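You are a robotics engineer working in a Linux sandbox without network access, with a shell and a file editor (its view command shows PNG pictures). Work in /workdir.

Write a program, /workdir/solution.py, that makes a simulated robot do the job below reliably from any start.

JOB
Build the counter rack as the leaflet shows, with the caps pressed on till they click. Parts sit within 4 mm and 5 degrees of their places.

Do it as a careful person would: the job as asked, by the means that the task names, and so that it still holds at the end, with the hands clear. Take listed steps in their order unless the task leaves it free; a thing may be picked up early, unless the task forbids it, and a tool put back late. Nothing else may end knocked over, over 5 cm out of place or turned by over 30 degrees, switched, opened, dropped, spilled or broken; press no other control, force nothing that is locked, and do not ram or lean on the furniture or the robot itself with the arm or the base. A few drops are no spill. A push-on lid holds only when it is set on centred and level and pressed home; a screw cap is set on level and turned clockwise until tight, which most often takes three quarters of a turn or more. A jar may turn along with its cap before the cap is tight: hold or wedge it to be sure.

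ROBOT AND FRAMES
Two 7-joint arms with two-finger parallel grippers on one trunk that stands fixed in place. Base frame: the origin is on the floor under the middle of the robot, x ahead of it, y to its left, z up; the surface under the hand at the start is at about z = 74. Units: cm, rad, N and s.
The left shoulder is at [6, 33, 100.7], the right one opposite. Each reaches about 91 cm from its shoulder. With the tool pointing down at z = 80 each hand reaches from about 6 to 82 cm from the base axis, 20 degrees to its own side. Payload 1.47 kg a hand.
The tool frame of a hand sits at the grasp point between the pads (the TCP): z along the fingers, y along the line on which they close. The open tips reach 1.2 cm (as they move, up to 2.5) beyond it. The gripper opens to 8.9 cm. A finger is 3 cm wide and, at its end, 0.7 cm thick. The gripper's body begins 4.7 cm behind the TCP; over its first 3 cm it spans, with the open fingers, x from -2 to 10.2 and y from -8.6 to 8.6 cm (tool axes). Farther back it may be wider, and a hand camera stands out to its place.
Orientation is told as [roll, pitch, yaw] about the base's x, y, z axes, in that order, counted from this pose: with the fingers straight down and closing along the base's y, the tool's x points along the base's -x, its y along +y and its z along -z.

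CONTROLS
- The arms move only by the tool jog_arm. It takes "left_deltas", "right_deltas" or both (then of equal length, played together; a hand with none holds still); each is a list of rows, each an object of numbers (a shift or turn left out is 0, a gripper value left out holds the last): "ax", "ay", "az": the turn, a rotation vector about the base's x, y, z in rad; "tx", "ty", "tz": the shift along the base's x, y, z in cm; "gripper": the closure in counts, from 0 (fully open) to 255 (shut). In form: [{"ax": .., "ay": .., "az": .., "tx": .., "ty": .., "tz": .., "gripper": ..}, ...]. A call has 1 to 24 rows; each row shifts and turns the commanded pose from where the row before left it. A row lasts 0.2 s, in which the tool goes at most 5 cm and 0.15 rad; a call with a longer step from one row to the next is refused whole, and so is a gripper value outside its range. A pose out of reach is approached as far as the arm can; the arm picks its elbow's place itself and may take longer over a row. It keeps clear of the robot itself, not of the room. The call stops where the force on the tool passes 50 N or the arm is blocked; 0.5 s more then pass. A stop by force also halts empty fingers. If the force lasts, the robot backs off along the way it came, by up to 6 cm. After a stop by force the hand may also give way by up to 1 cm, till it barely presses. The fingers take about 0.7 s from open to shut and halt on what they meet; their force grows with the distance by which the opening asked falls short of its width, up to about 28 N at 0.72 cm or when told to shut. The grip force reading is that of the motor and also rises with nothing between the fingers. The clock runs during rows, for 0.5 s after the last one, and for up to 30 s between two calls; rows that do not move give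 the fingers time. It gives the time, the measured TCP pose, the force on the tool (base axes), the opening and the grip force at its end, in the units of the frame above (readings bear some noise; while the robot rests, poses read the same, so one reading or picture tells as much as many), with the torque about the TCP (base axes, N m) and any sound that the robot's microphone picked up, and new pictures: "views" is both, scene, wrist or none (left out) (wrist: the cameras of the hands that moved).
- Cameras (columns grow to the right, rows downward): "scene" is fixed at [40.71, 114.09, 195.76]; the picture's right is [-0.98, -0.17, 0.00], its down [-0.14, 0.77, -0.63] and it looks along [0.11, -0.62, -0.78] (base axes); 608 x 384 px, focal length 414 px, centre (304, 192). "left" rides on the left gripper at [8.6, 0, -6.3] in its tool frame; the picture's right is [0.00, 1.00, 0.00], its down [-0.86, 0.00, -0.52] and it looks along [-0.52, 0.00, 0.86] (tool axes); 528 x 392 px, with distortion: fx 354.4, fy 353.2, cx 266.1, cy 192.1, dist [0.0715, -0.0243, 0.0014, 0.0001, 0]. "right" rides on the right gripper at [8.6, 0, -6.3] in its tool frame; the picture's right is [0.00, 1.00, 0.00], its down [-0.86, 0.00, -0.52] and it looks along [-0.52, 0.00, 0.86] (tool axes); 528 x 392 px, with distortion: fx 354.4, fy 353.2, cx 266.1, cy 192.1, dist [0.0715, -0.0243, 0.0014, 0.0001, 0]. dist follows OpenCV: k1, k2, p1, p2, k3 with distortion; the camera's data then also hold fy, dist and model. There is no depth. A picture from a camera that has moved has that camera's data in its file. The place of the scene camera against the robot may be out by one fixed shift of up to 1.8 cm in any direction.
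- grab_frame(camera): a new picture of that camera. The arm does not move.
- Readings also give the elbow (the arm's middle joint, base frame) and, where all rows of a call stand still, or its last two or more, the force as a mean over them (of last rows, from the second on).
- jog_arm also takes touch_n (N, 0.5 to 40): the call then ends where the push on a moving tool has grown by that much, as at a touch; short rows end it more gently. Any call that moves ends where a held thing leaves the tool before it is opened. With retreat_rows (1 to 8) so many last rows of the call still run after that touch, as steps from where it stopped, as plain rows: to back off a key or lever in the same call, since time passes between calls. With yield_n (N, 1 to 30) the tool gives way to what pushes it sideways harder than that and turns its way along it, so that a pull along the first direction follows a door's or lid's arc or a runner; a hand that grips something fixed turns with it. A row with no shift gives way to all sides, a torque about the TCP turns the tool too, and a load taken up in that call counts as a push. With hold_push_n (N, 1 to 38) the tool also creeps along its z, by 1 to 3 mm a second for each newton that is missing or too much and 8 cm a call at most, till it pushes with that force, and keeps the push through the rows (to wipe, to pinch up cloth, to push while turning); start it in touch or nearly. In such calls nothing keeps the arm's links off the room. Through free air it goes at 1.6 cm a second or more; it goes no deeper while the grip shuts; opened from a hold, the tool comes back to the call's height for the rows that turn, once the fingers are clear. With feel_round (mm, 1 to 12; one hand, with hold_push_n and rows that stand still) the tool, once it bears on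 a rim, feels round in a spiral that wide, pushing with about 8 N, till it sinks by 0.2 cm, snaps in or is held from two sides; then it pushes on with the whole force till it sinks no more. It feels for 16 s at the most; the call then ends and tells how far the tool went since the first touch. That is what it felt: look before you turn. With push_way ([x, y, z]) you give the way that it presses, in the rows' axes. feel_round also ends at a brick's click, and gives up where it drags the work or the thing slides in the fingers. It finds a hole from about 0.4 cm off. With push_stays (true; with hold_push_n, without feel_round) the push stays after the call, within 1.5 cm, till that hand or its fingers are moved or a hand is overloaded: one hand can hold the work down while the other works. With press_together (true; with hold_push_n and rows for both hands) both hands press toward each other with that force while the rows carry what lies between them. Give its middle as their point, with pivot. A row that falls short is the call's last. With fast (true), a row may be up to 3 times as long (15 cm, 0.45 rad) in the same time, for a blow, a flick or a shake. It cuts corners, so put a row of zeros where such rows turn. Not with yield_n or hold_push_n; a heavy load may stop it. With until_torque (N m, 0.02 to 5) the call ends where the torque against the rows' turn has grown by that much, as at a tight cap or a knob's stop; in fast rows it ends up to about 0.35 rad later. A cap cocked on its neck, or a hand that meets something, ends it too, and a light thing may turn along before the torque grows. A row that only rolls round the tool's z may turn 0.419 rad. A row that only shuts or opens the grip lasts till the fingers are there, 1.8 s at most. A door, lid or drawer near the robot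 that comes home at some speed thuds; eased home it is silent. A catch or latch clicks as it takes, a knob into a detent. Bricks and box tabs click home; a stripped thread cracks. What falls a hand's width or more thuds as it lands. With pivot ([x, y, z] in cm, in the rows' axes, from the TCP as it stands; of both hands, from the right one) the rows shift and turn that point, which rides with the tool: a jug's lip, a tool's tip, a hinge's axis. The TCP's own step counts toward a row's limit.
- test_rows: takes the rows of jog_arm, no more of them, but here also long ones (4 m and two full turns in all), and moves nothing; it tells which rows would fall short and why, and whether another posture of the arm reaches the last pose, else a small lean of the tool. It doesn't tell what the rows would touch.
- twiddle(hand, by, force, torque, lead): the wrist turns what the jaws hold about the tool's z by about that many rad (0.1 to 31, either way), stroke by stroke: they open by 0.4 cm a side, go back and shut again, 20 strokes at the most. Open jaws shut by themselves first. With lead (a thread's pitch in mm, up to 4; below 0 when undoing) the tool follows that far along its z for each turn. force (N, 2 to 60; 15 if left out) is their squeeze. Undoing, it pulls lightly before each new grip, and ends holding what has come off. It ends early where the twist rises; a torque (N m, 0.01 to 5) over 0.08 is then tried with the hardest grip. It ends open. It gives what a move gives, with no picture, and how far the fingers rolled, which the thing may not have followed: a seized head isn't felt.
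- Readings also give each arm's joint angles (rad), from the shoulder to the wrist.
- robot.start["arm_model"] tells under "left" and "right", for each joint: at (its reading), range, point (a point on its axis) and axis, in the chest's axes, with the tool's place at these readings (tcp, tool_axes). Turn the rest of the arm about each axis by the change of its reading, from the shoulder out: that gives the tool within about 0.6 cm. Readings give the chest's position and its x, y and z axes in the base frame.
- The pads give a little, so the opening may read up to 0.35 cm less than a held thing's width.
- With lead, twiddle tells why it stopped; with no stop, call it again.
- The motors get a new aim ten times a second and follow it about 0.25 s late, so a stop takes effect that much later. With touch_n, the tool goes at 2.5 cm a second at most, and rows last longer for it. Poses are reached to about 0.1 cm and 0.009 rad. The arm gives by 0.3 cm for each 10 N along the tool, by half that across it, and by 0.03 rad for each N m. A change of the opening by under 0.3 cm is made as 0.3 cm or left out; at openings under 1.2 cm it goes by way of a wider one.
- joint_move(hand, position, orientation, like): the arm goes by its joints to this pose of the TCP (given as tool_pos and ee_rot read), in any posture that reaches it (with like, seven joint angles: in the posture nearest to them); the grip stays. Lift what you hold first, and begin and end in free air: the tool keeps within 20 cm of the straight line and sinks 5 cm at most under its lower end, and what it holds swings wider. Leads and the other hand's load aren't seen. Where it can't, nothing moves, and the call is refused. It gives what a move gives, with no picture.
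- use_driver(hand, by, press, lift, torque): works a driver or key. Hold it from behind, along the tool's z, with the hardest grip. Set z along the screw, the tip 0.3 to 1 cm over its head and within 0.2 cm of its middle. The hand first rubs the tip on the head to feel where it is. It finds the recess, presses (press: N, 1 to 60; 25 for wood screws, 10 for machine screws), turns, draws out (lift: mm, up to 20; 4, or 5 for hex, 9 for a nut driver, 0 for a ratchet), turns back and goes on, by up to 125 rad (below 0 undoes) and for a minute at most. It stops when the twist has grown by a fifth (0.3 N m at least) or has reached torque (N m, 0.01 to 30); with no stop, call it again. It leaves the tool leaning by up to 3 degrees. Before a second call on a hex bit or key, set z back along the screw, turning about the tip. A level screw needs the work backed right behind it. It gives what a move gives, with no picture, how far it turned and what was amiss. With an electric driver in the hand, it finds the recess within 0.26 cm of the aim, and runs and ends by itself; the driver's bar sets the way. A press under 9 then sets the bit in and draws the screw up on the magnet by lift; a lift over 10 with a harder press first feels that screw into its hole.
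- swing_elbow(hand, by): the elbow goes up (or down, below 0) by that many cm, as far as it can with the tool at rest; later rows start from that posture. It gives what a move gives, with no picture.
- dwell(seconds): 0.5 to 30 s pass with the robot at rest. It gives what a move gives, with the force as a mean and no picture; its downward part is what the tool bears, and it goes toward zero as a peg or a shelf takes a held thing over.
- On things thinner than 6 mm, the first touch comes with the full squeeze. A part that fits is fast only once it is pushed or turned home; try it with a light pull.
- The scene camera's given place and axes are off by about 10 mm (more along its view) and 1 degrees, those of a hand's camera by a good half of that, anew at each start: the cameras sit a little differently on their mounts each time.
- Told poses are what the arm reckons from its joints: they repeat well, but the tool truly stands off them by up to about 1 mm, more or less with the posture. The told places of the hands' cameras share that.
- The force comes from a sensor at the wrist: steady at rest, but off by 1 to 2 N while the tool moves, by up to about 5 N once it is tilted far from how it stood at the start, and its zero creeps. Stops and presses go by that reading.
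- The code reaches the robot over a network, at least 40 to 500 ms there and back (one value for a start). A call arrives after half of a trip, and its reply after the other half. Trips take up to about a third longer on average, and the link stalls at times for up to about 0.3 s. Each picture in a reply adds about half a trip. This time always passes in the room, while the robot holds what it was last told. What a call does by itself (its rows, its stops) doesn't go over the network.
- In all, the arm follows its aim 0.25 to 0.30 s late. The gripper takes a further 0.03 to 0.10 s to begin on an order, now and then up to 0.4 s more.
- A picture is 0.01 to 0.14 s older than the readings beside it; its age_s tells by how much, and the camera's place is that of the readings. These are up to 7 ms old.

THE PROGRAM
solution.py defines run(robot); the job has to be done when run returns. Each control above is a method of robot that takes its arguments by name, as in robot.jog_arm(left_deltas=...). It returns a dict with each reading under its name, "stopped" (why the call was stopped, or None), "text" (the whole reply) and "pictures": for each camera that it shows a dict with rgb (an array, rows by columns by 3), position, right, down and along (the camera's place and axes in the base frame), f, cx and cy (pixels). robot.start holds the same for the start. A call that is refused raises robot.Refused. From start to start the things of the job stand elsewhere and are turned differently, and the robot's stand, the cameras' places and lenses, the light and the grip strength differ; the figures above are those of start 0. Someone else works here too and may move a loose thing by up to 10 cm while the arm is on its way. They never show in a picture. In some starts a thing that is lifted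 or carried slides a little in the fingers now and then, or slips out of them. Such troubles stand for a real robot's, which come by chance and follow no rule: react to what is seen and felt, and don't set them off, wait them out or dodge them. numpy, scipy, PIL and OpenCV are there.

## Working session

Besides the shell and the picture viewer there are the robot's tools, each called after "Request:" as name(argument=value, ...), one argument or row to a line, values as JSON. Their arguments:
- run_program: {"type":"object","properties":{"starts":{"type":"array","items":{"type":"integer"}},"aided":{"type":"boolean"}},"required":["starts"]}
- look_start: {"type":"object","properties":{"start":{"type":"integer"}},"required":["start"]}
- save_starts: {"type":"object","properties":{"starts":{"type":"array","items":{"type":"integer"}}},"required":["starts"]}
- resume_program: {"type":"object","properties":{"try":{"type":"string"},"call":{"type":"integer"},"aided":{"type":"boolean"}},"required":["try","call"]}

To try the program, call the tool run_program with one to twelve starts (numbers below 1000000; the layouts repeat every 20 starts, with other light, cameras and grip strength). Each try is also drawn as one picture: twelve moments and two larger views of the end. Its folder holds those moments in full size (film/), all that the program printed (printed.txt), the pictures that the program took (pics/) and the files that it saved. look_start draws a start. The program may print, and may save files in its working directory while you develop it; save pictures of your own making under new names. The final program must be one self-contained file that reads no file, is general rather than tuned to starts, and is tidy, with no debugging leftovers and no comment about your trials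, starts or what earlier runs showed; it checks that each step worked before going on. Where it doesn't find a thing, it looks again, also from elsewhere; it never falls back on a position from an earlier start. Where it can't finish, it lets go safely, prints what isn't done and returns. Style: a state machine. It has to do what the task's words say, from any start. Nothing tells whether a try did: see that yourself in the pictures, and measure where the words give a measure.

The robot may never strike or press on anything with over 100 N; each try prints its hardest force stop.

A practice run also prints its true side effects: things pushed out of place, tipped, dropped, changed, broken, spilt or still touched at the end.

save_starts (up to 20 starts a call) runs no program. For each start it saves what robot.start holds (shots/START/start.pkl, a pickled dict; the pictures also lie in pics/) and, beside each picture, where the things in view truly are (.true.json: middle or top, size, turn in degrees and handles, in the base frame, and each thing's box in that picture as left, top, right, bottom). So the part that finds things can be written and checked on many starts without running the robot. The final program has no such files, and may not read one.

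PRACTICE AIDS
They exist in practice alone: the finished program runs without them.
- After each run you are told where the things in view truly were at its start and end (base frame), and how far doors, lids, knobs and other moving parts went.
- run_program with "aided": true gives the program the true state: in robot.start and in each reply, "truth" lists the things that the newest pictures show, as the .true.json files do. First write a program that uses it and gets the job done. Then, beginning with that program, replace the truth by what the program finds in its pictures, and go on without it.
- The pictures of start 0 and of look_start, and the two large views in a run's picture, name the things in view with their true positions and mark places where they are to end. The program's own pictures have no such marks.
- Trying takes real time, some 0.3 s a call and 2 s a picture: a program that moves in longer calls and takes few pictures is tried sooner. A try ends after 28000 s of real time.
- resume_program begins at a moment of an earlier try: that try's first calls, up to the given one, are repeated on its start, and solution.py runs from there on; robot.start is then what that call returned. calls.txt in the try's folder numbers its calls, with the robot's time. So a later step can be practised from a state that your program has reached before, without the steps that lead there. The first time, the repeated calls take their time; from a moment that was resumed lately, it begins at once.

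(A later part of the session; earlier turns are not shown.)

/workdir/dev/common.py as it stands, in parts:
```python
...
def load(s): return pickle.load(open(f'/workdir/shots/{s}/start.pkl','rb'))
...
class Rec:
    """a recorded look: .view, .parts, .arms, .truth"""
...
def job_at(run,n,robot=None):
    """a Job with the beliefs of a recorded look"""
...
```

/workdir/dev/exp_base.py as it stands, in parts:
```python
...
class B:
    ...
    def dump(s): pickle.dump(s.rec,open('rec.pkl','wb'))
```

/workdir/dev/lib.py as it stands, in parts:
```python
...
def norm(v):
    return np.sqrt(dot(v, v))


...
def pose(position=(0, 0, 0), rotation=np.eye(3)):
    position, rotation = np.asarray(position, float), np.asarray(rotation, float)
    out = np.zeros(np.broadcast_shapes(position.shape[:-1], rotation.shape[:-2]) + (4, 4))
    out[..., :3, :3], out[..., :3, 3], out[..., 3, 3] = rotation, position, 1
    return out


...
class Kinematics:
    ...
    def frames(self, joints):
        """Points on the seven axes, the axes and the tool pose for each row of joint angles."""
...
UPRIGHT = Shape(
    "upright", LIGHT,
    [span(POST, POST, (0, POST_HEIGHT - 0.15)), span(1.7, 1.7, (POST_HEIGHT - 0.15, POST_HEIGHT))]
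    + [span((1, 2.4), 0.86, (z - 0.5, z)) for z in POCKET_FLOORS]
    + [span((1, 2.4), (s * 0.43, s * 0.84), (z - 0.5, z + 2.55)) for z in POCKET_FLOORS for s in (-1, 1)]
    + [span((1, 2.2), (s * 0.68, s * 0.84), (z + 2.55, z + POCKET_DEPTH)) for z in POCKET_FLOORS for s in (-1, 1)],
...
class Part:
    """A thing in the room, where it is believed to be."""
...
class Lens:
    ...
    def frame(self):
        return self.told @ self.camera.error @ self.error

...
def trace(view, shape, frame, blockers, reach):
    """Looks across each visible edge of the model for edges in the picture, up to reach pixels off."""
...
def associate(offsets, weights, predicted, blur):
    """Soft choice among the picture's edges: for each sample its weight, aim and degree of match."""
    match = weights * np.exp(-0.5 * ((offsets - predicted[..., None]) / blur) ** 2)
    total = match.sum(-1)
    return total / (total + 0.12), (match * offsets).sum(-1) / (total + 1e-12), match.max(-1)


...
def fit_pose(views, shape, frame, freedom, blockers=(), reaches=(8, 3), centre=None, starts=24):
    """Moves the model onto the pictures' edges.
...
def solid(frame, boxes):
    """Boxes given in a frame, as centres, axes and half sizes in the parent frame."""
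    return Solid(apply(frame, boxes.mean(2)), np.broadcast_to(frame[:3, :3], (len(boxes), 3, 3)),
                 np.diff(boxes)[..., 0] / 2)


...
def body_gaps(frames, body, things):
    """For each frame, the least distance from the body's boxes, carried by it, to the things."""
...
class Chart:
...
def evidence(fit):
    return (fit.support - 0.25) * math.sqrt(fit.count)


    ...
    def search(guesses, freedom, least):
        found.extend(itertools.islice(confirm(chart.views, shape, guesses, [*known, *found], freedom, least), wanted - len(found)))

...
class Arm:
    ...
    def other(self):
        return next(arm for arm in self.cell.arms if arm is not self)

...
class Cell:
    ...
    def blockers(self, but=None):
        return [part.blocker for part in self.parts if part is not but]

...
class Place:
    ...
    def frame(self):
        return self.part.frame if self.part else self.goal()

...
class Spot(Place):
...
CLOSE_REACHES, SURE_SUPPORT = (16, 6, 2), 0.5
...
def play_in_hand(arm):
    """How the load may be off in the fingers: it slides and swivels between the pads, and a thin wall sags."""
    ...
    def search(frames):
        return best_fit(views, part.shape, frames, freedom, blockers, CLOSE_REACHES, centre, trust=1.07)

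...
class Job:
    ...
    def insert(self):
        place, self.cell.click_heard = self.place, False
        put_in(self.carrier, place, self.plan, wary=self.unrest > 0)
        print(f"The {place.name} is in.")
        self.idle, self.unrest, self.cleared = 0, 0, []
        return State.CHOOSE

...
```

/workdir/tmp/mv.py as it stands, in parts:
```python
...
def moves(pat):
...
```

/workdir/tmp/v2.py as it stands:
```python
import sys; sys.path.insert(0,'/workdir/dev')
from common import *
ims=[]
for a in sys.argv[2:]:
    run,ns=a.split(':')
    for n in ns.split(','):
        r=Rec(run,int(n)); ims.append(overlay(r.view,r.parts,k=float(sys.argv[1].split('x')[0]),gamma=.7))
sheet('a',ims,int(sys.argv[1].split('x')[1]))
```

```bash
cd /workdir/tmp && cat > mv8.py <<'E'
from mv import *
SH={x.name:x for x in (L.PLINTH,L.UPRIGHT,L.BEAM,L.DECK,L.CAP,L.HOLDER,L.LEAFLET)}; L.FAR=30.
a,b=map(int,sys.argv[2:4])
for m in moves(sys.argv[1]):
    if a<=m['n']<=b and m['load'] and m['q1'] is not None:
        cell=m['cell']; arm=cell.arms[m['h']=='right']; K=arm.kinematics; arm.other.joints=m['other']
        Q=np.linspace(m['q0'],m['q1'],12); T=K.frames(Q)[2]; sh=SH[m['load'][0]]; F=T@m['load'][1]
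        P=[Part(SH[n],f) for n,f in m['parts']]; P=[p for p in P if norm(p.frame[:3,3]-F[0,:3,3])>1]
        g=[(body_gaps(F,solid(pose(),sh.hull),solid(*p.blocker)).min(),p.shape.name,p.centre) for p in P]
        print(m['n'],'dq',m['q1']-m['q0'],'t %.1f'%(m['t1']-m['t0']),'gap',min(g,key=lambda x:x[0]),'foot',F[-1,:3,3],'axis',F[-1,:3,2],'closing',T[-1,:3,1])
E
python3 mv8.py 021_start35 119 126; python3 mv8.py 021_start37 219 228; cd ..; python3 tmp/v2.py 1x3 021_start35:131,138,142
```

```text
120 dq [ 0.07 -0.25  0.16  0.05  0.46 -0.06  0.85] t 2.3 gap (np.float64(2.774550968862043), 'holder', array([66.82, 40.93, 75.5 ])) foot [81.47 26.94 90.23] axis [-0.73  0.24  0.64] closing [-0.59 -0.7  -0.41]
121 dq [ 0.1  -0.26  0.1   0.05  0.5  -0.07  0.84] t 2.8 gap (np.float64(4.587594283425885), 'upright', array([72.39, 13.61, 85.95])) foot [ 76.77   8.29 106.66] axis [-0.94 -0.01  0.34] closing [ 0.04 -1.    0.08]
122 dq [ 0.04  0.38  0.05 -0.29  0.38 -0.18  0.6 ] t 1.9 gap (np.float64(7.772659663245093), 'upright', array([72.39, 13.61, 85.95])) foot [77.56 -2.31 94.77] axis [-0.67 -0.21  0.72] closing [ 0.65 -0.63  0.43]
123 dq [ 0.02  0.2   0.03 -0.15  0.18 -0.09  0.3 ] t 1.4 gap (np.float64(10.627938595569354), 'plinth', array([65.89,  0.11, 75.9 ])) foot [75.31 -7.86 88.99] axis [-0.37 -0.16  0.92] closing [ 0.9  -0.31  0.31]
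124 dq [ 0.01  0.09  0.02 -0.05  0.09 -0.06  0.14] t 1.1 gap (np.float64(8.558772226429179), 'plinth', array([65.89,  0.11, 75.9 ])) foot [ 73.98 -10.65  86.65] axis [-0.19 -0.09  0.98] closing [ 0.97 -0.14  0.18]
125 dq [ 0.02  0.1   0.02 -0.09  0.07 -0.04  0.16] t 2.1 gap (np.float64(6.991021540165667), 'plinth', array([65.89,  0.11, 75.9 ])) foot [ 72.38 -13.37  84.79] axis [-0. -0.  1.] closing [1. 0. 0.]
220 dq [-0.06 -0.06  0.17 -0.19  0.19 -0.23 -0.15] t 2.1 gap (np.float64(3.2194775058185074), 'beam', array([ 63.95, -35.98,  75.1 ])) foot [ 71.1  -29.66  90.27] axis [-0.06  0.03  1.  ] closing [ 0.08  1.   -0.02]
221 dq [-0.04 -0.07  0.15 -0.18  0.19 -0.22 -0.15] t 1.5 gap (np.float64(5.540579180325032), 'upright', array([ 64.41, -18.38,  85.95])) foot [ 69.31 -26.18  99.74] axis [-0.06  0.01  1.  ] closing [ 0.09  1.   -0.01]
222 dq [-0.07 -0.05  0.19 -0.18  0.17 -0.24 -0.14] t 1.5 gap (np.float64(4.459195266886116), 'upright', array([ 64.41, -18.38,  85.95])) foot [ 64.56 -21.38 107.98] axis [-0.01 -0.04  1.  ] closing [0.04 1.   0.04]
223 dq [-0.05 -0.06  0.16 -0.19  0.19 -0.23 -0.16] t 1.6 gap (np.float64(10.241942380512247), 'upright', array([ 64.41, -18.38,  85.95])) foot [ 57.13 -15.42 115.53] axis [ 0.07 -0.1   0.99] closing [-0.1   0.99  0.11]
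224 dq [ 0.06  0.01  0.03  0.19 -0.04  0.14  0.17] t 1.5 gap (np.float64(12.716477224380514), 'upright', array([ 77.62, -18.33,  85.95])) foot [ 55.89 -10.05 109.23] axis [ 0.1  -0.11  0.99] closing [-0.11  0.99  0.12]
225 dq [ 0.07  0.02  0.03  0.18 -0.06  0.13  0.18] t 1.4 gap (np.float64(8.747128897266043), 'upright', array([64.33,  8.63, 85.95])) foot [ 53.16  -4.98 103.13] axis [ 0.13 -0.13  0.98] closing [-0.14  0.98  0.14]
226 dq [ 0.09  0.03  0.02  0.18 -0.06  0.12  0.18] t 1.4 gap (np.float64(4.856020858950138), 'upright', array([64.33,  8.63, 85.95])) foot [48.66 -0.51 96.68] axis [ 0.18 -0.13  0.97] closing [-0.17  0.97  0.16]
227 dq [ 0.08  0.02  0.03  0.19 -0.06  0.13  0.18] t 1.5 gap (np.float64(4.7388109041898945), 'upright', array([64.33,  8.63, 85.95])) foot [42.67  2.85 90.36] axis [ 0.25 -0.14  0.96] closing [-0.22  0.96  0.19]
```

View /workdir/tmp/a.png

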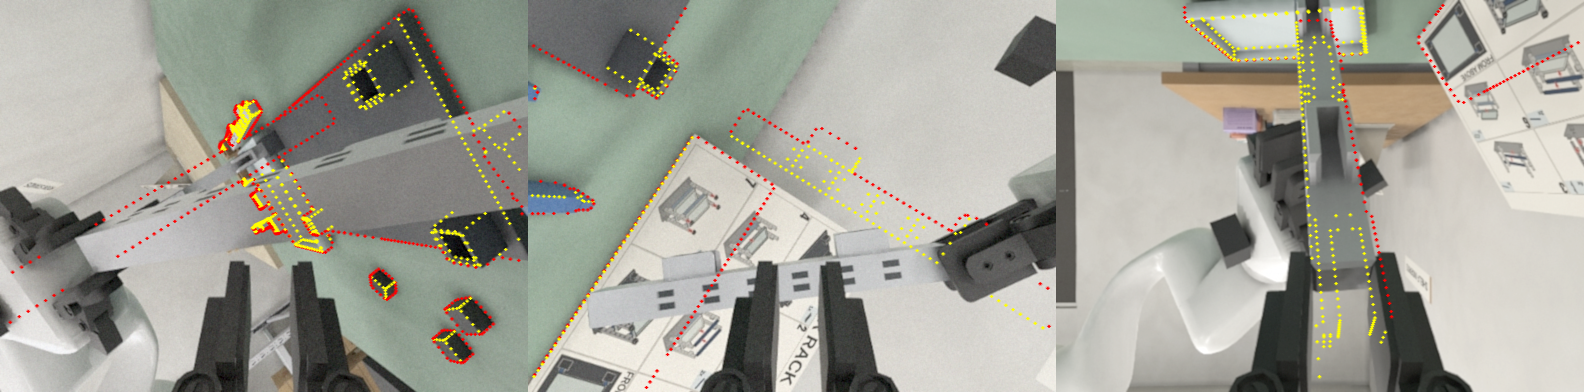

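```bash
cd /workdir && grep "stock" runs/021_start39/log.txt | cut -c1-500; dev/sl 021_start39 50 135 200 "move|jog"; python3 tmp/v2.py 1x3 021_start39:$(ls runs/021_start39/rec | sed 's/.pkl//' | sort -n | awk '$1>55&&$1<=100' | tail -6 | tr '\n' ',' | sed 's/,$//')
```

```text
[28 36s]   stock [3, 28] d[ 73.3 -48.3  75.4] d[69.3 31.1 75.4] b[ 70.6 -24.2  75.1] b[82.9 -5.3 75.1] b[ 65.9 -31.8  75.1] b[44.3 -3.6 75.1] h[64.2 48.3 75.5] l[ 92.1 -31.3  79.3][0.8 0.  0.6] u[44.2 41.8 84.8] u[70.7 45.9 85.5] u[82.9 51.7 84.8] u[56.7 46.  85.6] c[52.3  2.1 74.9] c[50.4 20.4 74.9] c[ 37.2 -21.8  74.9] c[80.2 17.5 74.9]
51 settle True height .01 -> .01 to end [-.05 -.01 -.01] [.3 .1 .1]
54 loose cap [.22 -.17 0] [0 0 .1] sup .79 n 16 err [.05 .12 0] tilt .0/0
54 pick left upright [44.24 41.82 84.75] cost 2.3 at [0 -.71 12.21] z [0 .71 -.71] y [-1. 0 0] 2.0
64 loose upright [.08 -.01 0] [0 0 -.4] sup .59 n 151 err [-.02 .14 .05] tilt .0/0
68 put left far left upright [72.52 18.58 75.2] cost 1.5 drop .0 z [.71 0 -.71]
81 load [73, 81] [.26 .18 .25] [-.7 -1. -179.5] sup .47 n 125
82 work [.19 .18 .25] [-.7 -.3 -179.2] err [.06 1.62 .23] tilt .4/0 err [.06 .21 0] tilt .0/0
82 !! INSERT the upright has slid in the fingers sup .47 n 125
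83 handover from left at [.5 0 1.63] z [-.5 0 .87] y [0 -1. 0]
99 load [95, 99] [.14 .14 -.1] [79.9 -157. -35.5] sup .69 n 86
100 work [.25 .13 .01] [-79.7 156.7 35.3] err [-.14 .22 .15] tilt 78.6/79
100 !! HAND_OVER the upright has slid in the fingers sup .69 n 86
100 put left far left upright [72.54 18.72 75.2] cost 1.3 drop .0 z [.71 0 -.71]
113 load [111, 113] [-.02 .21 -.16] [-.3 0 -.1] sup .52 n 169
114 work [-.01 .27 -.27] [.3 -.1 -.2] err [-.07 .24 .08] tilt .1/0 err [-.16 .19 0] tilt .0/0
119 load [117, 119] [-.01 .09 -.02] [-.1 0 -.1] sup .51 n 213
120 work [-.04 .01 .01] [-.1 .1 -.2] err [-.1 .27 .09] tilt .1/0 err [-.16 .15 0] tilt .0/0
123 settle True height 2.32 -> -.06 to end [-.14 -.04 .06] [-.1 .3 .2]
127 seated [126, 127] [.05 -.02 .08] [0 0 .1] misfit .10 err [0 .11 .13] tilt .0/0
128 pick left upright [56.66 46.04 85.58] cost 3.0 at [0 .71 12.21] z [0 -.71 -.71] y [1. 0 0] 2.0
133 loose upright [-.04 -.21 -.03] [-.4 .1 1.] sup .60 n 150 err [-.04 .07 .05] tilt .1/0
```

View /workdir/tmp/a.png

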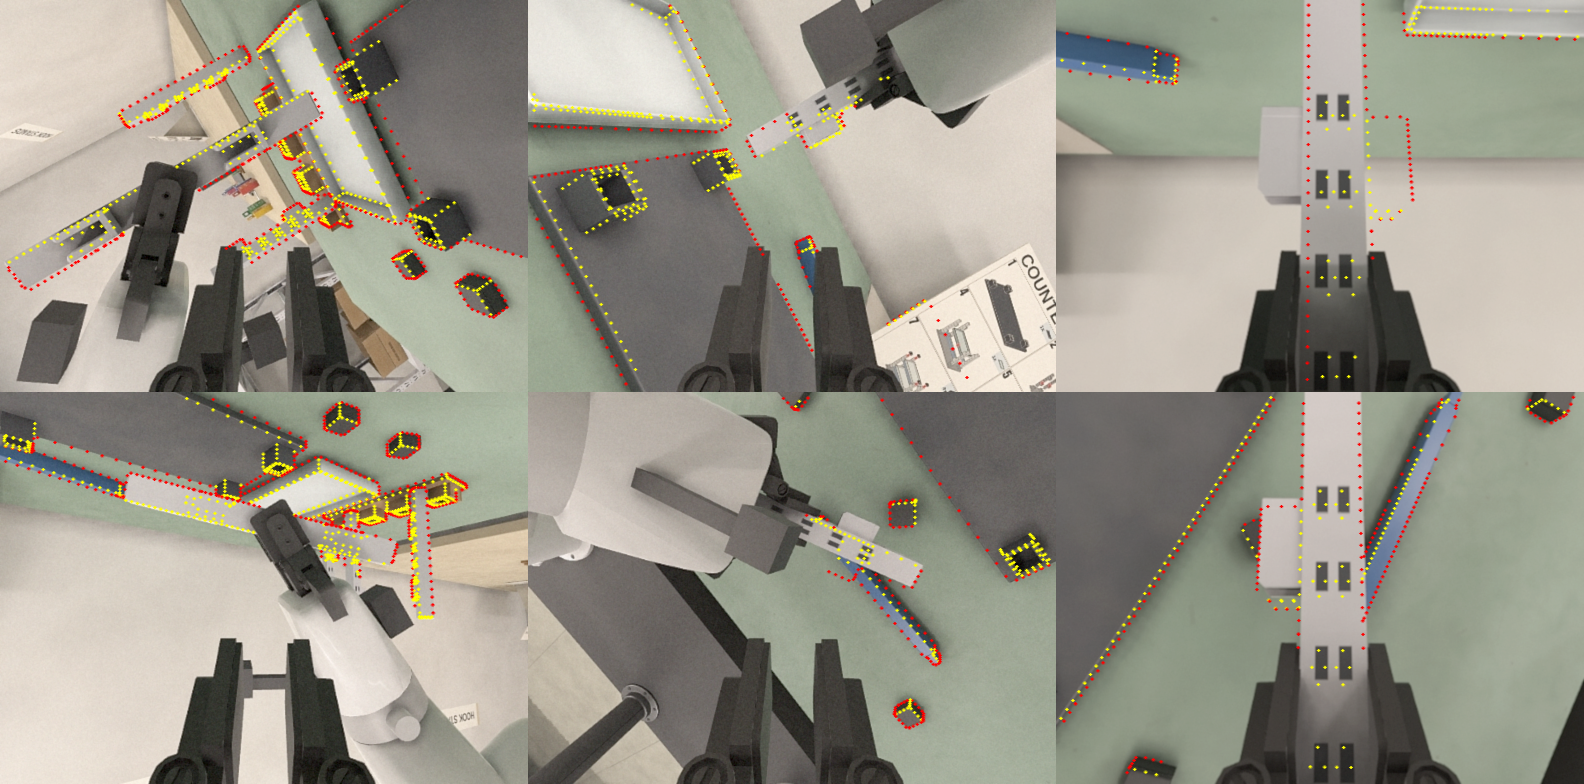

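```bash
cd /workdir && cat > tmp/fl.py <<'E'
import sys,os,glob,re,time; sys.path.insert(0,'/workdir/dev')
from common import *; import lib as L; from lib import *
part,nparts=map(int,sys.argv[1:3]); out=[]
for run in sorted(glob.glob('runs/01[34]*')+glob.glob('runs/021*'))[part::nparts]:
    for l in open(run+'/log.txt'):
        m=re.search(r'^\[(\d+) .*  load \[([\d, ]+)\]',l)
        if not m: continue
        ns=eval('['+m[2]+']'); own=int(m[1])+1
        if not os.path.exists(f'{run}/rec/{own}.pkl'): continue
        r=Rec(run[5:],own); k=r.arms[r.h]['load']
        if k is None or r.parts[k].shape is not UPRIGHT: continue
        j=job_at(run[5:],own); arm=j.carrier; cams={}
        V=[Rec(run[5:],n,cams).view for n in [*ns,own]]
        (p,),fr,centre=play_in_hand(arm); B=j.cell.blockers(p)
        res=[]
        for a in UPRIGHT.alike:
            f=fit_pose(V[:-1],UPRIGHT,p.frame@a,fr,B,CLOSE_REACHES,centre); g=fit_pose(V,UPRIGHT,f.frame,fr,B,(8,4,2),centre)
            T=[]
            for v in V:
                t=trace(v,UPRIGHT,g.frame,B,2)
                T.append(None if t is None else (t.index,t.outline,associate(t.offsets,t.weights,np.zeros(len(t.index)),.9)[2]))
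            res.append((f,g,T))
        out.append((run[5:],ns,own,res))
pickle.dump(out,open(f'tmp/fl{part}.pkl','wb')); print(len(out))
E
export OMP_NUM_THREADS=1 OPENBLAS_NUM_THREADS=1; (python3 tmp/fl.py 0 2 & python3 tmp/fl.py 1 2; wait); cat > tmp/fl2.py <<'E'
import sys; sys.path.insert(0,'/workdir/dev')
from common import *; import lib as L; from lib import *
np.set_printoptions(precision=2,suppress=True,linewidth=200)
D=pickle.load(open('tmp/fl0.pkl','rb'))+pickle.load(open('tmp/fl1.pkl','rb'))
for i in (0,1):
    E=np.array([[evidence(r[i]) for r in d[3]] for d in D]); ratio=E[:,1:]/E[:,:1]
    print('views',2+i,'median',np.median(ratio,0),'\n p90',np.percentile(ratio,90,0))
    for k in np.argsort(-ratio.max(1))[:8]: print('  ',D[k][0],D[k][2],E[k])
E
python3 tmp/fl2.py
```

```text
40
49
views 2 median [0.19 0.82 0.2  0.41 0.35 0.17 0.19] 
 p90 [0.38 0.96 0.41 0.78 0.63 0.35 0.39]
   021_start35 172 [ 4.07 -0.88  3.37 -0.81  3.71  4.28 -0.88 -0.68]
   014_start23 68 [2.88 0.71 3.01 0.4  1.18 1.39 0.54 0.26]
   014_start34 71 [4.37 0.73 4.39 1.67 2.13 2.   0.74 1.7 ]
   021_start24 133 [3.98 1.94 3.98 1.25 1.44 1.88 1.87 0.79]
   014_start27 71 [5.01 2.62 5.   2.38 3.15 3.23 2.47 2.29]
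   014_start27 144 [4.37 2.24 4.31 2.91 2.55 3.36 1.91 2.79]
   021_start43 213 [5.4  2.65 5.32 2.46 2.98 2.95 2.48 2.22]
   021_start35 330 [ 5.47 -0.41  4.13  0.2   5.29  3.77 -0.2   0.18]
views 3 median [0.08 0.74 0.14 0.3  0.19 0.08 0.14] 
 p90 [0.4  0.9  0.38 0.79 0.58 0.34 0.34]
   021_start35 172 [ 2.35 -2.26  2.   -2.26  2.18  2.75 -2.2  -2.01]
   013_start18 72 [ 2.22 -0.19  2.53 -0.02  0.42  1.03 -0.04 -0.08]
   021_start39 82 [2.63 0.97 2.73 1.42 0.63 0.66 1.04 1.18]
   021_start37 202 [3.15 1.85 3.19 1.87 0.7  1.02 1.76 1.55]
   021_start35 196 [ 3.44 -0.08  2.61 -0.19  3.4   2.63 -0.16 -0.34]
   021_start43 213 [5.17 0.8  4.99 1.47 3.08 2.98 1.73 1.24]
   021_start35 181 [ 3.35 -0.44  2.64 -0.99  3.19  2.61 -0.36 -0.41]
   021_start37 146 [ 3.8   0.25  3.63 -0.37  0.96  2.14  0.3   0.02]
```

```bash
cd /workdir; ls; ls dev dev/src; wc -l dev/src/*.py; ls runs | tail -20
```

```text
dev
pics
runs
shots
solution.py
start0
tmp
dev:
base.py
build.py
cap_time.py
common.py
ed.py
exp_base.py
lib.py
log.py
mock.py
mock2.py
resume.py
sl
src
src_v1

dev/src:
00_head.py
10_geometry.py
20_kinematics.py
30_parts.py
35_hand.py
40_camera.py
45_fit.py
50_collision.py
52_detect.py
55_motion.py
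60_robot.py
62_grasps.py
64_places.py
66_routes.py
70_sight.py
72_skills.py
80_machine.py
    18 dev/src/00_head.py
    91 dev/src/10_geometry.py
   111 dev/src/20_kinematics.py
   171 dev/src/30_parts.py
    26 dev/src/35_hand.py
   112 dev/src/40_camera.py
   178 dev/src/45_fit.py
   141 dev/src/50_collision.py
   208 dev/src/52_detect.py
   144 dev/src/55_motion.py
   258 dev/src/60_robot.py
    82 dev/src/62_grasps.py
   178 dev/src/64_places.py
   237 dev/src/66_routes.py
   248 dev/src/70_sight.py
   234 dev/src/72_skills.py
   300 dev/src/80_machine.py
  2737 total
013_start6
013_start9
014_start21
014_start23
014_start27
014_start34
015_start3
015_start4
016_start4
017_start4
018_start4
019_start4
020_start3
020_start4
021_start24
021_start25
021_start35
021_start37
021_start39
021_start43
```

```bash
cd /workdir; cat dev/src/70_sight.py
```

```text
# --------------------------------------------------------------------------------------
# Looking over the whole table
# --------------------------------------------------------------------------------------

STATIONS = np.array([((32, 10, 128), (60, 6, 78)), ((62, 12, 126), (66, -4, 78)), ((42, 26, 134), (46, 22, 78)),
                     ((68, 26, 128), (68, 40, 78)), ((54, 66, 126), (64, 36, 78)), ((30, 44, 130), (60, 46, 78))], float)
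INVENTORY = {DECK: 2, BEAM: 4, HOLDER: 1, LEAFLET: 1, UPRIGHT: 4, CAP: 4}
LOOKING_OPENING = 1.5


def clear_the_view(arm):
    if abs(arm.opening - LOOKING_OPENING) > 0.4:
        arm.set_opening(LOOKING_OPENING)


def tour(cell, stray):
    """Pictures of the table from high over it, each hand on its own side, up to so far off the stations."""
    views = []
    for arm in cell.free_arms:
        clear_the_view(arm)
        for eye, target in STATIONS * (1, arm.side, 1):
            eye = eye + stray * cell.random.uniform((-1, -1, -0.5), (1, 1, 0.2))
            if go_to_best(arm, viewing_tools(eye, target, 12)):
                views.append(arm.look())
    return views


def eyes_round(cell, target, distances, elevations, count):
    """Camera places on all sides of a point."""
    azimuth, elevation, distance = cell.random.uniform(*zip((0, 360), elevations, distances), (count, 3)).T
    return target + distance[:, None] * (heading(azimuth * DEG) * np.cos(elevation * DEG)[:, None] + np.outer(np.sin(elevation * DEG), Z))


def share_in_sight(eyes, points, blockers):
    """For each camera place, the share of the points that nothing hides."""
    hidden = np.zeros((len(points), len(eyes)), bool)
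    for frame, boxes in blockers:
        back = inverse(frame)
        hidden |= [pierces(point, apply(back, eyes), boxes) for point in apply(back, points)]
    return 1 - hidden.mean(0)


def look_round(cell, target, count, elevations=(45, 85)):
    """Pictures of one spot from several sides."""
    views = []
    for arm in itertools.islice(itertools.cycle(cell.free_arms), count):
        eyes = eyes_round(cell, target, (30, 42), elevations, 80)
        costs = 6 * (1 - share_in_sight(eyes, target + 6 * CORNERS[1::2] * (1, 1, 0.2), cell.blockers()))
        for view in views:
            costs += 6 * ramp(norm(eyes - view.frame[:3, 3]), 22.0, 5.0)
        if go_to_best(arm, viewing_tools(eyes, target, 4), np.repeat(costs, 4)):
            clear_the_view(arm)
            views.append(arm.look())
    return views


def refit(cell, part, views, freedom=any_way(0.05, 0.004)):
    """A fit close to the part's frame that leaves out what only just shows behind other parts."""
    return fit_pose(views, part.shape, part.frame, freedom, [(frame, grown(boxes, 0.25)) for frame, boxes in cell.blockers(part)], (4, 2))


def is_gone(fit):
    """Whether the pictures show the part's place without it; the less they show, the worse the fit has to be."""
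    return (0.3 - fit.support) * math.sqrt(fit.count) > 0.6


def find_plinth(cell, views):
    """The plinth's frame; the cameras' mountings are set right on it."""
    guesses = usual_guesses(Chart(views), PLINTH)
    if guesses:
        frame = max(guesses, key=lambda guess: guess[0])[1][0]
        plinth = Part(PLINTH, fit_pose(views, PLINTH, frame, on_table(1.0, 0.05), reaches=(14, 8)).frame)
        errors = [arm.camera.error for arm in cell.arms]
        calibrate(views, [plinth], [], (26, 20, 16, 12, 8, 5, 3, 2))
        if fit_pose(views, PLINTH, plinth.frame, on_table(0.1, 0.01), reaches=(2,)).support > 0.8 * GOOD_SUPPORT:
            return plinth.frame
        for arm, error in zip(cell.arms, errors):
            arm.camera.error = error
    raise Setback("the plinth is not to be seen")


def still_there(cell, part, views):
    """Refits a loose part; false if the pictures show its place without it."""
    fit = refit(cell, part, views, on_table(0.3, 0.03) if part.level else any_way(0.2, 0.02))
    if fit.support > NEW_SUPPORT:
        part.frame = fit.frame
    return not is_gone(fit)


def missing(cell, shape):
    return INVENTORY[shape] - sum(part.shape is shape for part in cell.parts)


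def take_stock(cell, views, hints=()):
    """Adds the parts that the pictures show and that were not known yet; hints are parts where they may be."""
    chart = Chart(views, tall=[part for part in cell.rack if part.shape is UPRIGHT])
    shelves = [part.frame[2, 3] + RIB + 0.3 for part in cell.rack if part.shape is DECK]
    for shape in INVENTORY:
        if missing(cell, shape):
            frames = [hint.frame for hint in hints if hint.shape is shape]
            cell.parts += find(chart, shape, missing(cell, shape), cell.parts, frames, shelves)
            if shape in (BEAM, CAP):
                calibrate(views, [part for part in cell.parts if part.level and part.shape not in (LEAFLET, HOLDER)],
                          cell.parts, (4, 2))


# --------------------------------------------------------------------------------------
# Looking at the work
# --------------------------------------------------------------------------------------

CLOSE_REACHES, SURE_SUPPORT = (16, 6, 2), 0.5
LOOKOUT_DIP = 10 * DEG


def share_in_picture(tools, points):
    """For each tool pose, the share of the points that its camera shows clear of the fingers."""
    cameras = tools @ CAMERA
    across, down, depth = np.moveaxis((points - cameras[:, None, :3, 3]) @ cameras[:, :3, :3], -1, 0)
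    return ((np.abs(across) < 0.66 * depth) & (np.abs(down + LOOKOUT_DIP * depth) < 0.32 * depth)).mean(1)


def watch(worker, part, points, coming=()):
    """Yields pictures of these points of a part, taken by the free hand, each across the line of sight of the last.

    The free hand keeps out of the postures that the worker is coming to.
    """
    cell, observer, target = worker.cell, worker.other, points.mean(0)
    blockers = [*cell.blockers(part), *cell.robot_blockers(observer)[1:]]
    distances = 0.9 * norm(points - target).max() + np.array([18.0, 32.0])
    eye = apply(observer.tool, CAMERA[:3, 3])
    seen = share_in_sight(eye[None], points, blockers) * share_in_picture(observer.tool[None], points)
    if seen[0] > 0.6 and norm(eye - target) < distances[1] + 4.0 and observer.opening < 2 * LOOKING_OPENING:
        yield observer.look()
    else:
        eye = apply(worker.tool, CAMERA[:3, 3])
    while True:
        eyes = eyes_round(cell, target, distances, (28 if part.shape is DECK else 10, 70), 600)
        eyes = eyes[norm(eyes - observer.kinematics.shoulder) < 76]
        end_on = ((unit(eyes - target) @ (points - target).T) ** 2).sum(1) / ((points - target) ** 2).sum()
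        costs = (10 * (1 - share_in_sight(eyes, points, blockers)) + 0.1 * norm(eyes - target) + 8 * end_on
                 + 8 * (unit(eyes - target) @ unit(eye - target)) ** 2)
        for batch in np.array_split(np.argsort(costs), 3):
            tools = viewing_tools(eyes[batch], target, 6, LOOKOUT_DIP)
            if go_to_best(observer, tools, np.repeat(costs[batch], 6) + 10 * (1 - share_in_picture(tools, points)), coming):
                break
        else:
            return
        clear_the_view(observer)
        eye = apply(observer.tool, CAMERA[:3, 3])
        yield observer.look()


def slid(part, distances):
    """The part's frame and, if it is long and thin, that frame slid along its length."""
    if part.shape not in (UPRIGHT, BEAM):
        return [part.frame]
    along = part.frame[:3, np.argmax(np.diff(part.shape.bounds))]
    return [part.frame] + [shifted(part.frame, sign * distance * along) for distance in distances for sign in (-1, 1)]


def sight_loose(arm, part):
    """Refits a part that lies before the hand."""
    standing = part.shape is UPRIGHT and abs(part.frame[2, 2]) > 0.5
    freedom = on_table(0.5, 0.06) if part.level else any_way(0.25, 0.02)
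    views, blockers = [arm.look()], arm.cell.blockers(part)
    fit = best_fit(views, part.shape, slid(part, () if standing else (1.5, 3.0, 4.5, 6.0)), freedom, blockers, CLOSE_REACHES, trust=1.1)
    if fit.support < GOOD_SUPPORT:
        raise Lost(part, "is no longer where it was")
    part.frame = right_way_up(views, part.shape, fit.frame, blockers)


def is_askew(arm):
    """Whether the load is held by its edges and not by two faces."""
    return np.abs(arm.grip[1, :3]).max() < math.cos(9 * DEG) and arm.load.shape is not DECK


def play_in_hand(arm):
    """How the load may be off in the fingers: it slides and swivels between the pads, and a thin wall sags."""
    sag, swivel = {DECK: (0.05, 0.06), CAP: (0.005, 0.008)}.get(arm.load.shape, (0.015, 0.06))
    freedom = np.kron(np.eye(2), arm.tool[:3, :3]) @ np.diag([0.35, 0.2, 0.35, sag, swivel, sag])
    if is_askew(arm):
        freedom = np.column_stack([freedom, np.r_[0, 0, 0, 0.15 * arm.load.frame[:3, 2]]])
    return Unknown([arm.load], freedom, apply(arm.tool, (tip_reach(arm.opening) - 1.0) * Z))


def slipped(arm, centre):
    """Frames to which the load may have slipped between the pads. A deck that sags prises them apart."""
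    frame, axes = arm.load.frame, arm.tool[:3, :3]
    if arm.load.shape is DECK:
        inward = axes[:, 1] * np.sign((arm.load.centre - centre) @ axes[:, 1])
        sag, hinge = math.asin(frame[:3, 2] @ inward), unit(cross(frame[:3, 2], inward))
        slips = [turned(frame, (angle * DEG - sag) * hinge, centre) for angle in np.arange(0, max(200 * (arm.opening - 0.33), 1), 7)[:5]]
    else:
        slips = [shifted(frame, 1.2 * axes @ way) for way in (0 * X, X, -X, Z, -Z)]
    return [turned(slip, angle * DEG * axes[:, 1], centre) for slip in slips for angle in range(-40, 41, 8)]


def play_of_rack(cell):
    """How the rack may be off: as a whole on the table, each upright about its foot, and each other part."""
    plinth, *others = cell.rack
    return [Unknown(cell.rack, on_table(0.2, 0.006), plinth.centre)] + [
        Unknown([part], np.diag([0, 0, 0, 0.012, 0.012, 0.02])[:, 3:], part.frame[:3, 3]) if part.shape is UPRIGHT
        else Unknown([part], any_way(0.08, 0.02 if part.shape is CAP else 0.005), part.centre) for part in others]


def sight_rack(cell, views, wanted):
    """Refits the rack, and tells which of the wanted parts are gone from it."""
    adjust(views, play_of_rack(cell), cell.parts, (12, 6), wobble=0.1)
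    return [part for part in wanted if is_gone(refit(cell, part, views))]


def sight_load(arm, views):
    """Finds how the load sits in the fingers: much as it did, or else slid and swivelled further."""
    (part,), freedom, centre = play_in_hand(arm)
    blockers = arm.cell.blockers(part)

    def search(frames):
        return best_fit(views, part.shape, frames, freedom, blockers, CLOSE_REACHES, centre, trust=1.07)

    fit = search(slid(part, (0.9, 1.8, 2.7, 3.6)))
    if fit.support < SURE_SUPPORT or part.shape is DECK:
        fit = search([fit.frame, *slipped(arm, centre)])
    if part.shape is UPRIGHT:
        fit = search([fit.frame @ alike for alike in UPRIGHT.alike])
    if fit.support < GOOD_SUPPORT:
        raise Setback(f"the {part.shape.name} is not to be seen in the fingers")
    arm.hold(part, fit.frame)


def sight_work(arm, points, bearers=(), coming=()):
    """Refits the load together with the parts that are to bear it; tells whether the free hand had a view."""
    cell, views = arm.cell, list(itertools.islice(watch(arm, arm.load, points, coming), 2))
    if views:
        if bearers and (gone := sight_rack(cell, views, [cell.rack[0], *bearers])):
            raise Lost(gone[0], "is no longer where it was")
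        sight_load(arm, views)
        adjust([*views, arm.look()], [play_in_hand(arm), *(play_of_rack(cell) if bearers else ())], cell.parts, (8, 4, 2), wobble=0.15)
        arm.hold(arm.load, arm.load.frame)
    return bool(views)


def sight_seated(cell, place, views):
    """How far the part in a place is off its seat, by these pictures."""
    part = place.part
    part.frame = place.goal()
    adjust(views, [Unknown([part], any_way(0.3, 0.03), part.centre), *play_of_rack(cell)], cell.parts, (10, 5, 2), wobble=0.15)
    part.frame = place.confined(part.frame)
    return place.misfit(part.frame, place.goal()) if refit(cell, part, views).support > GOOD_SUPPORT else np.inf
```

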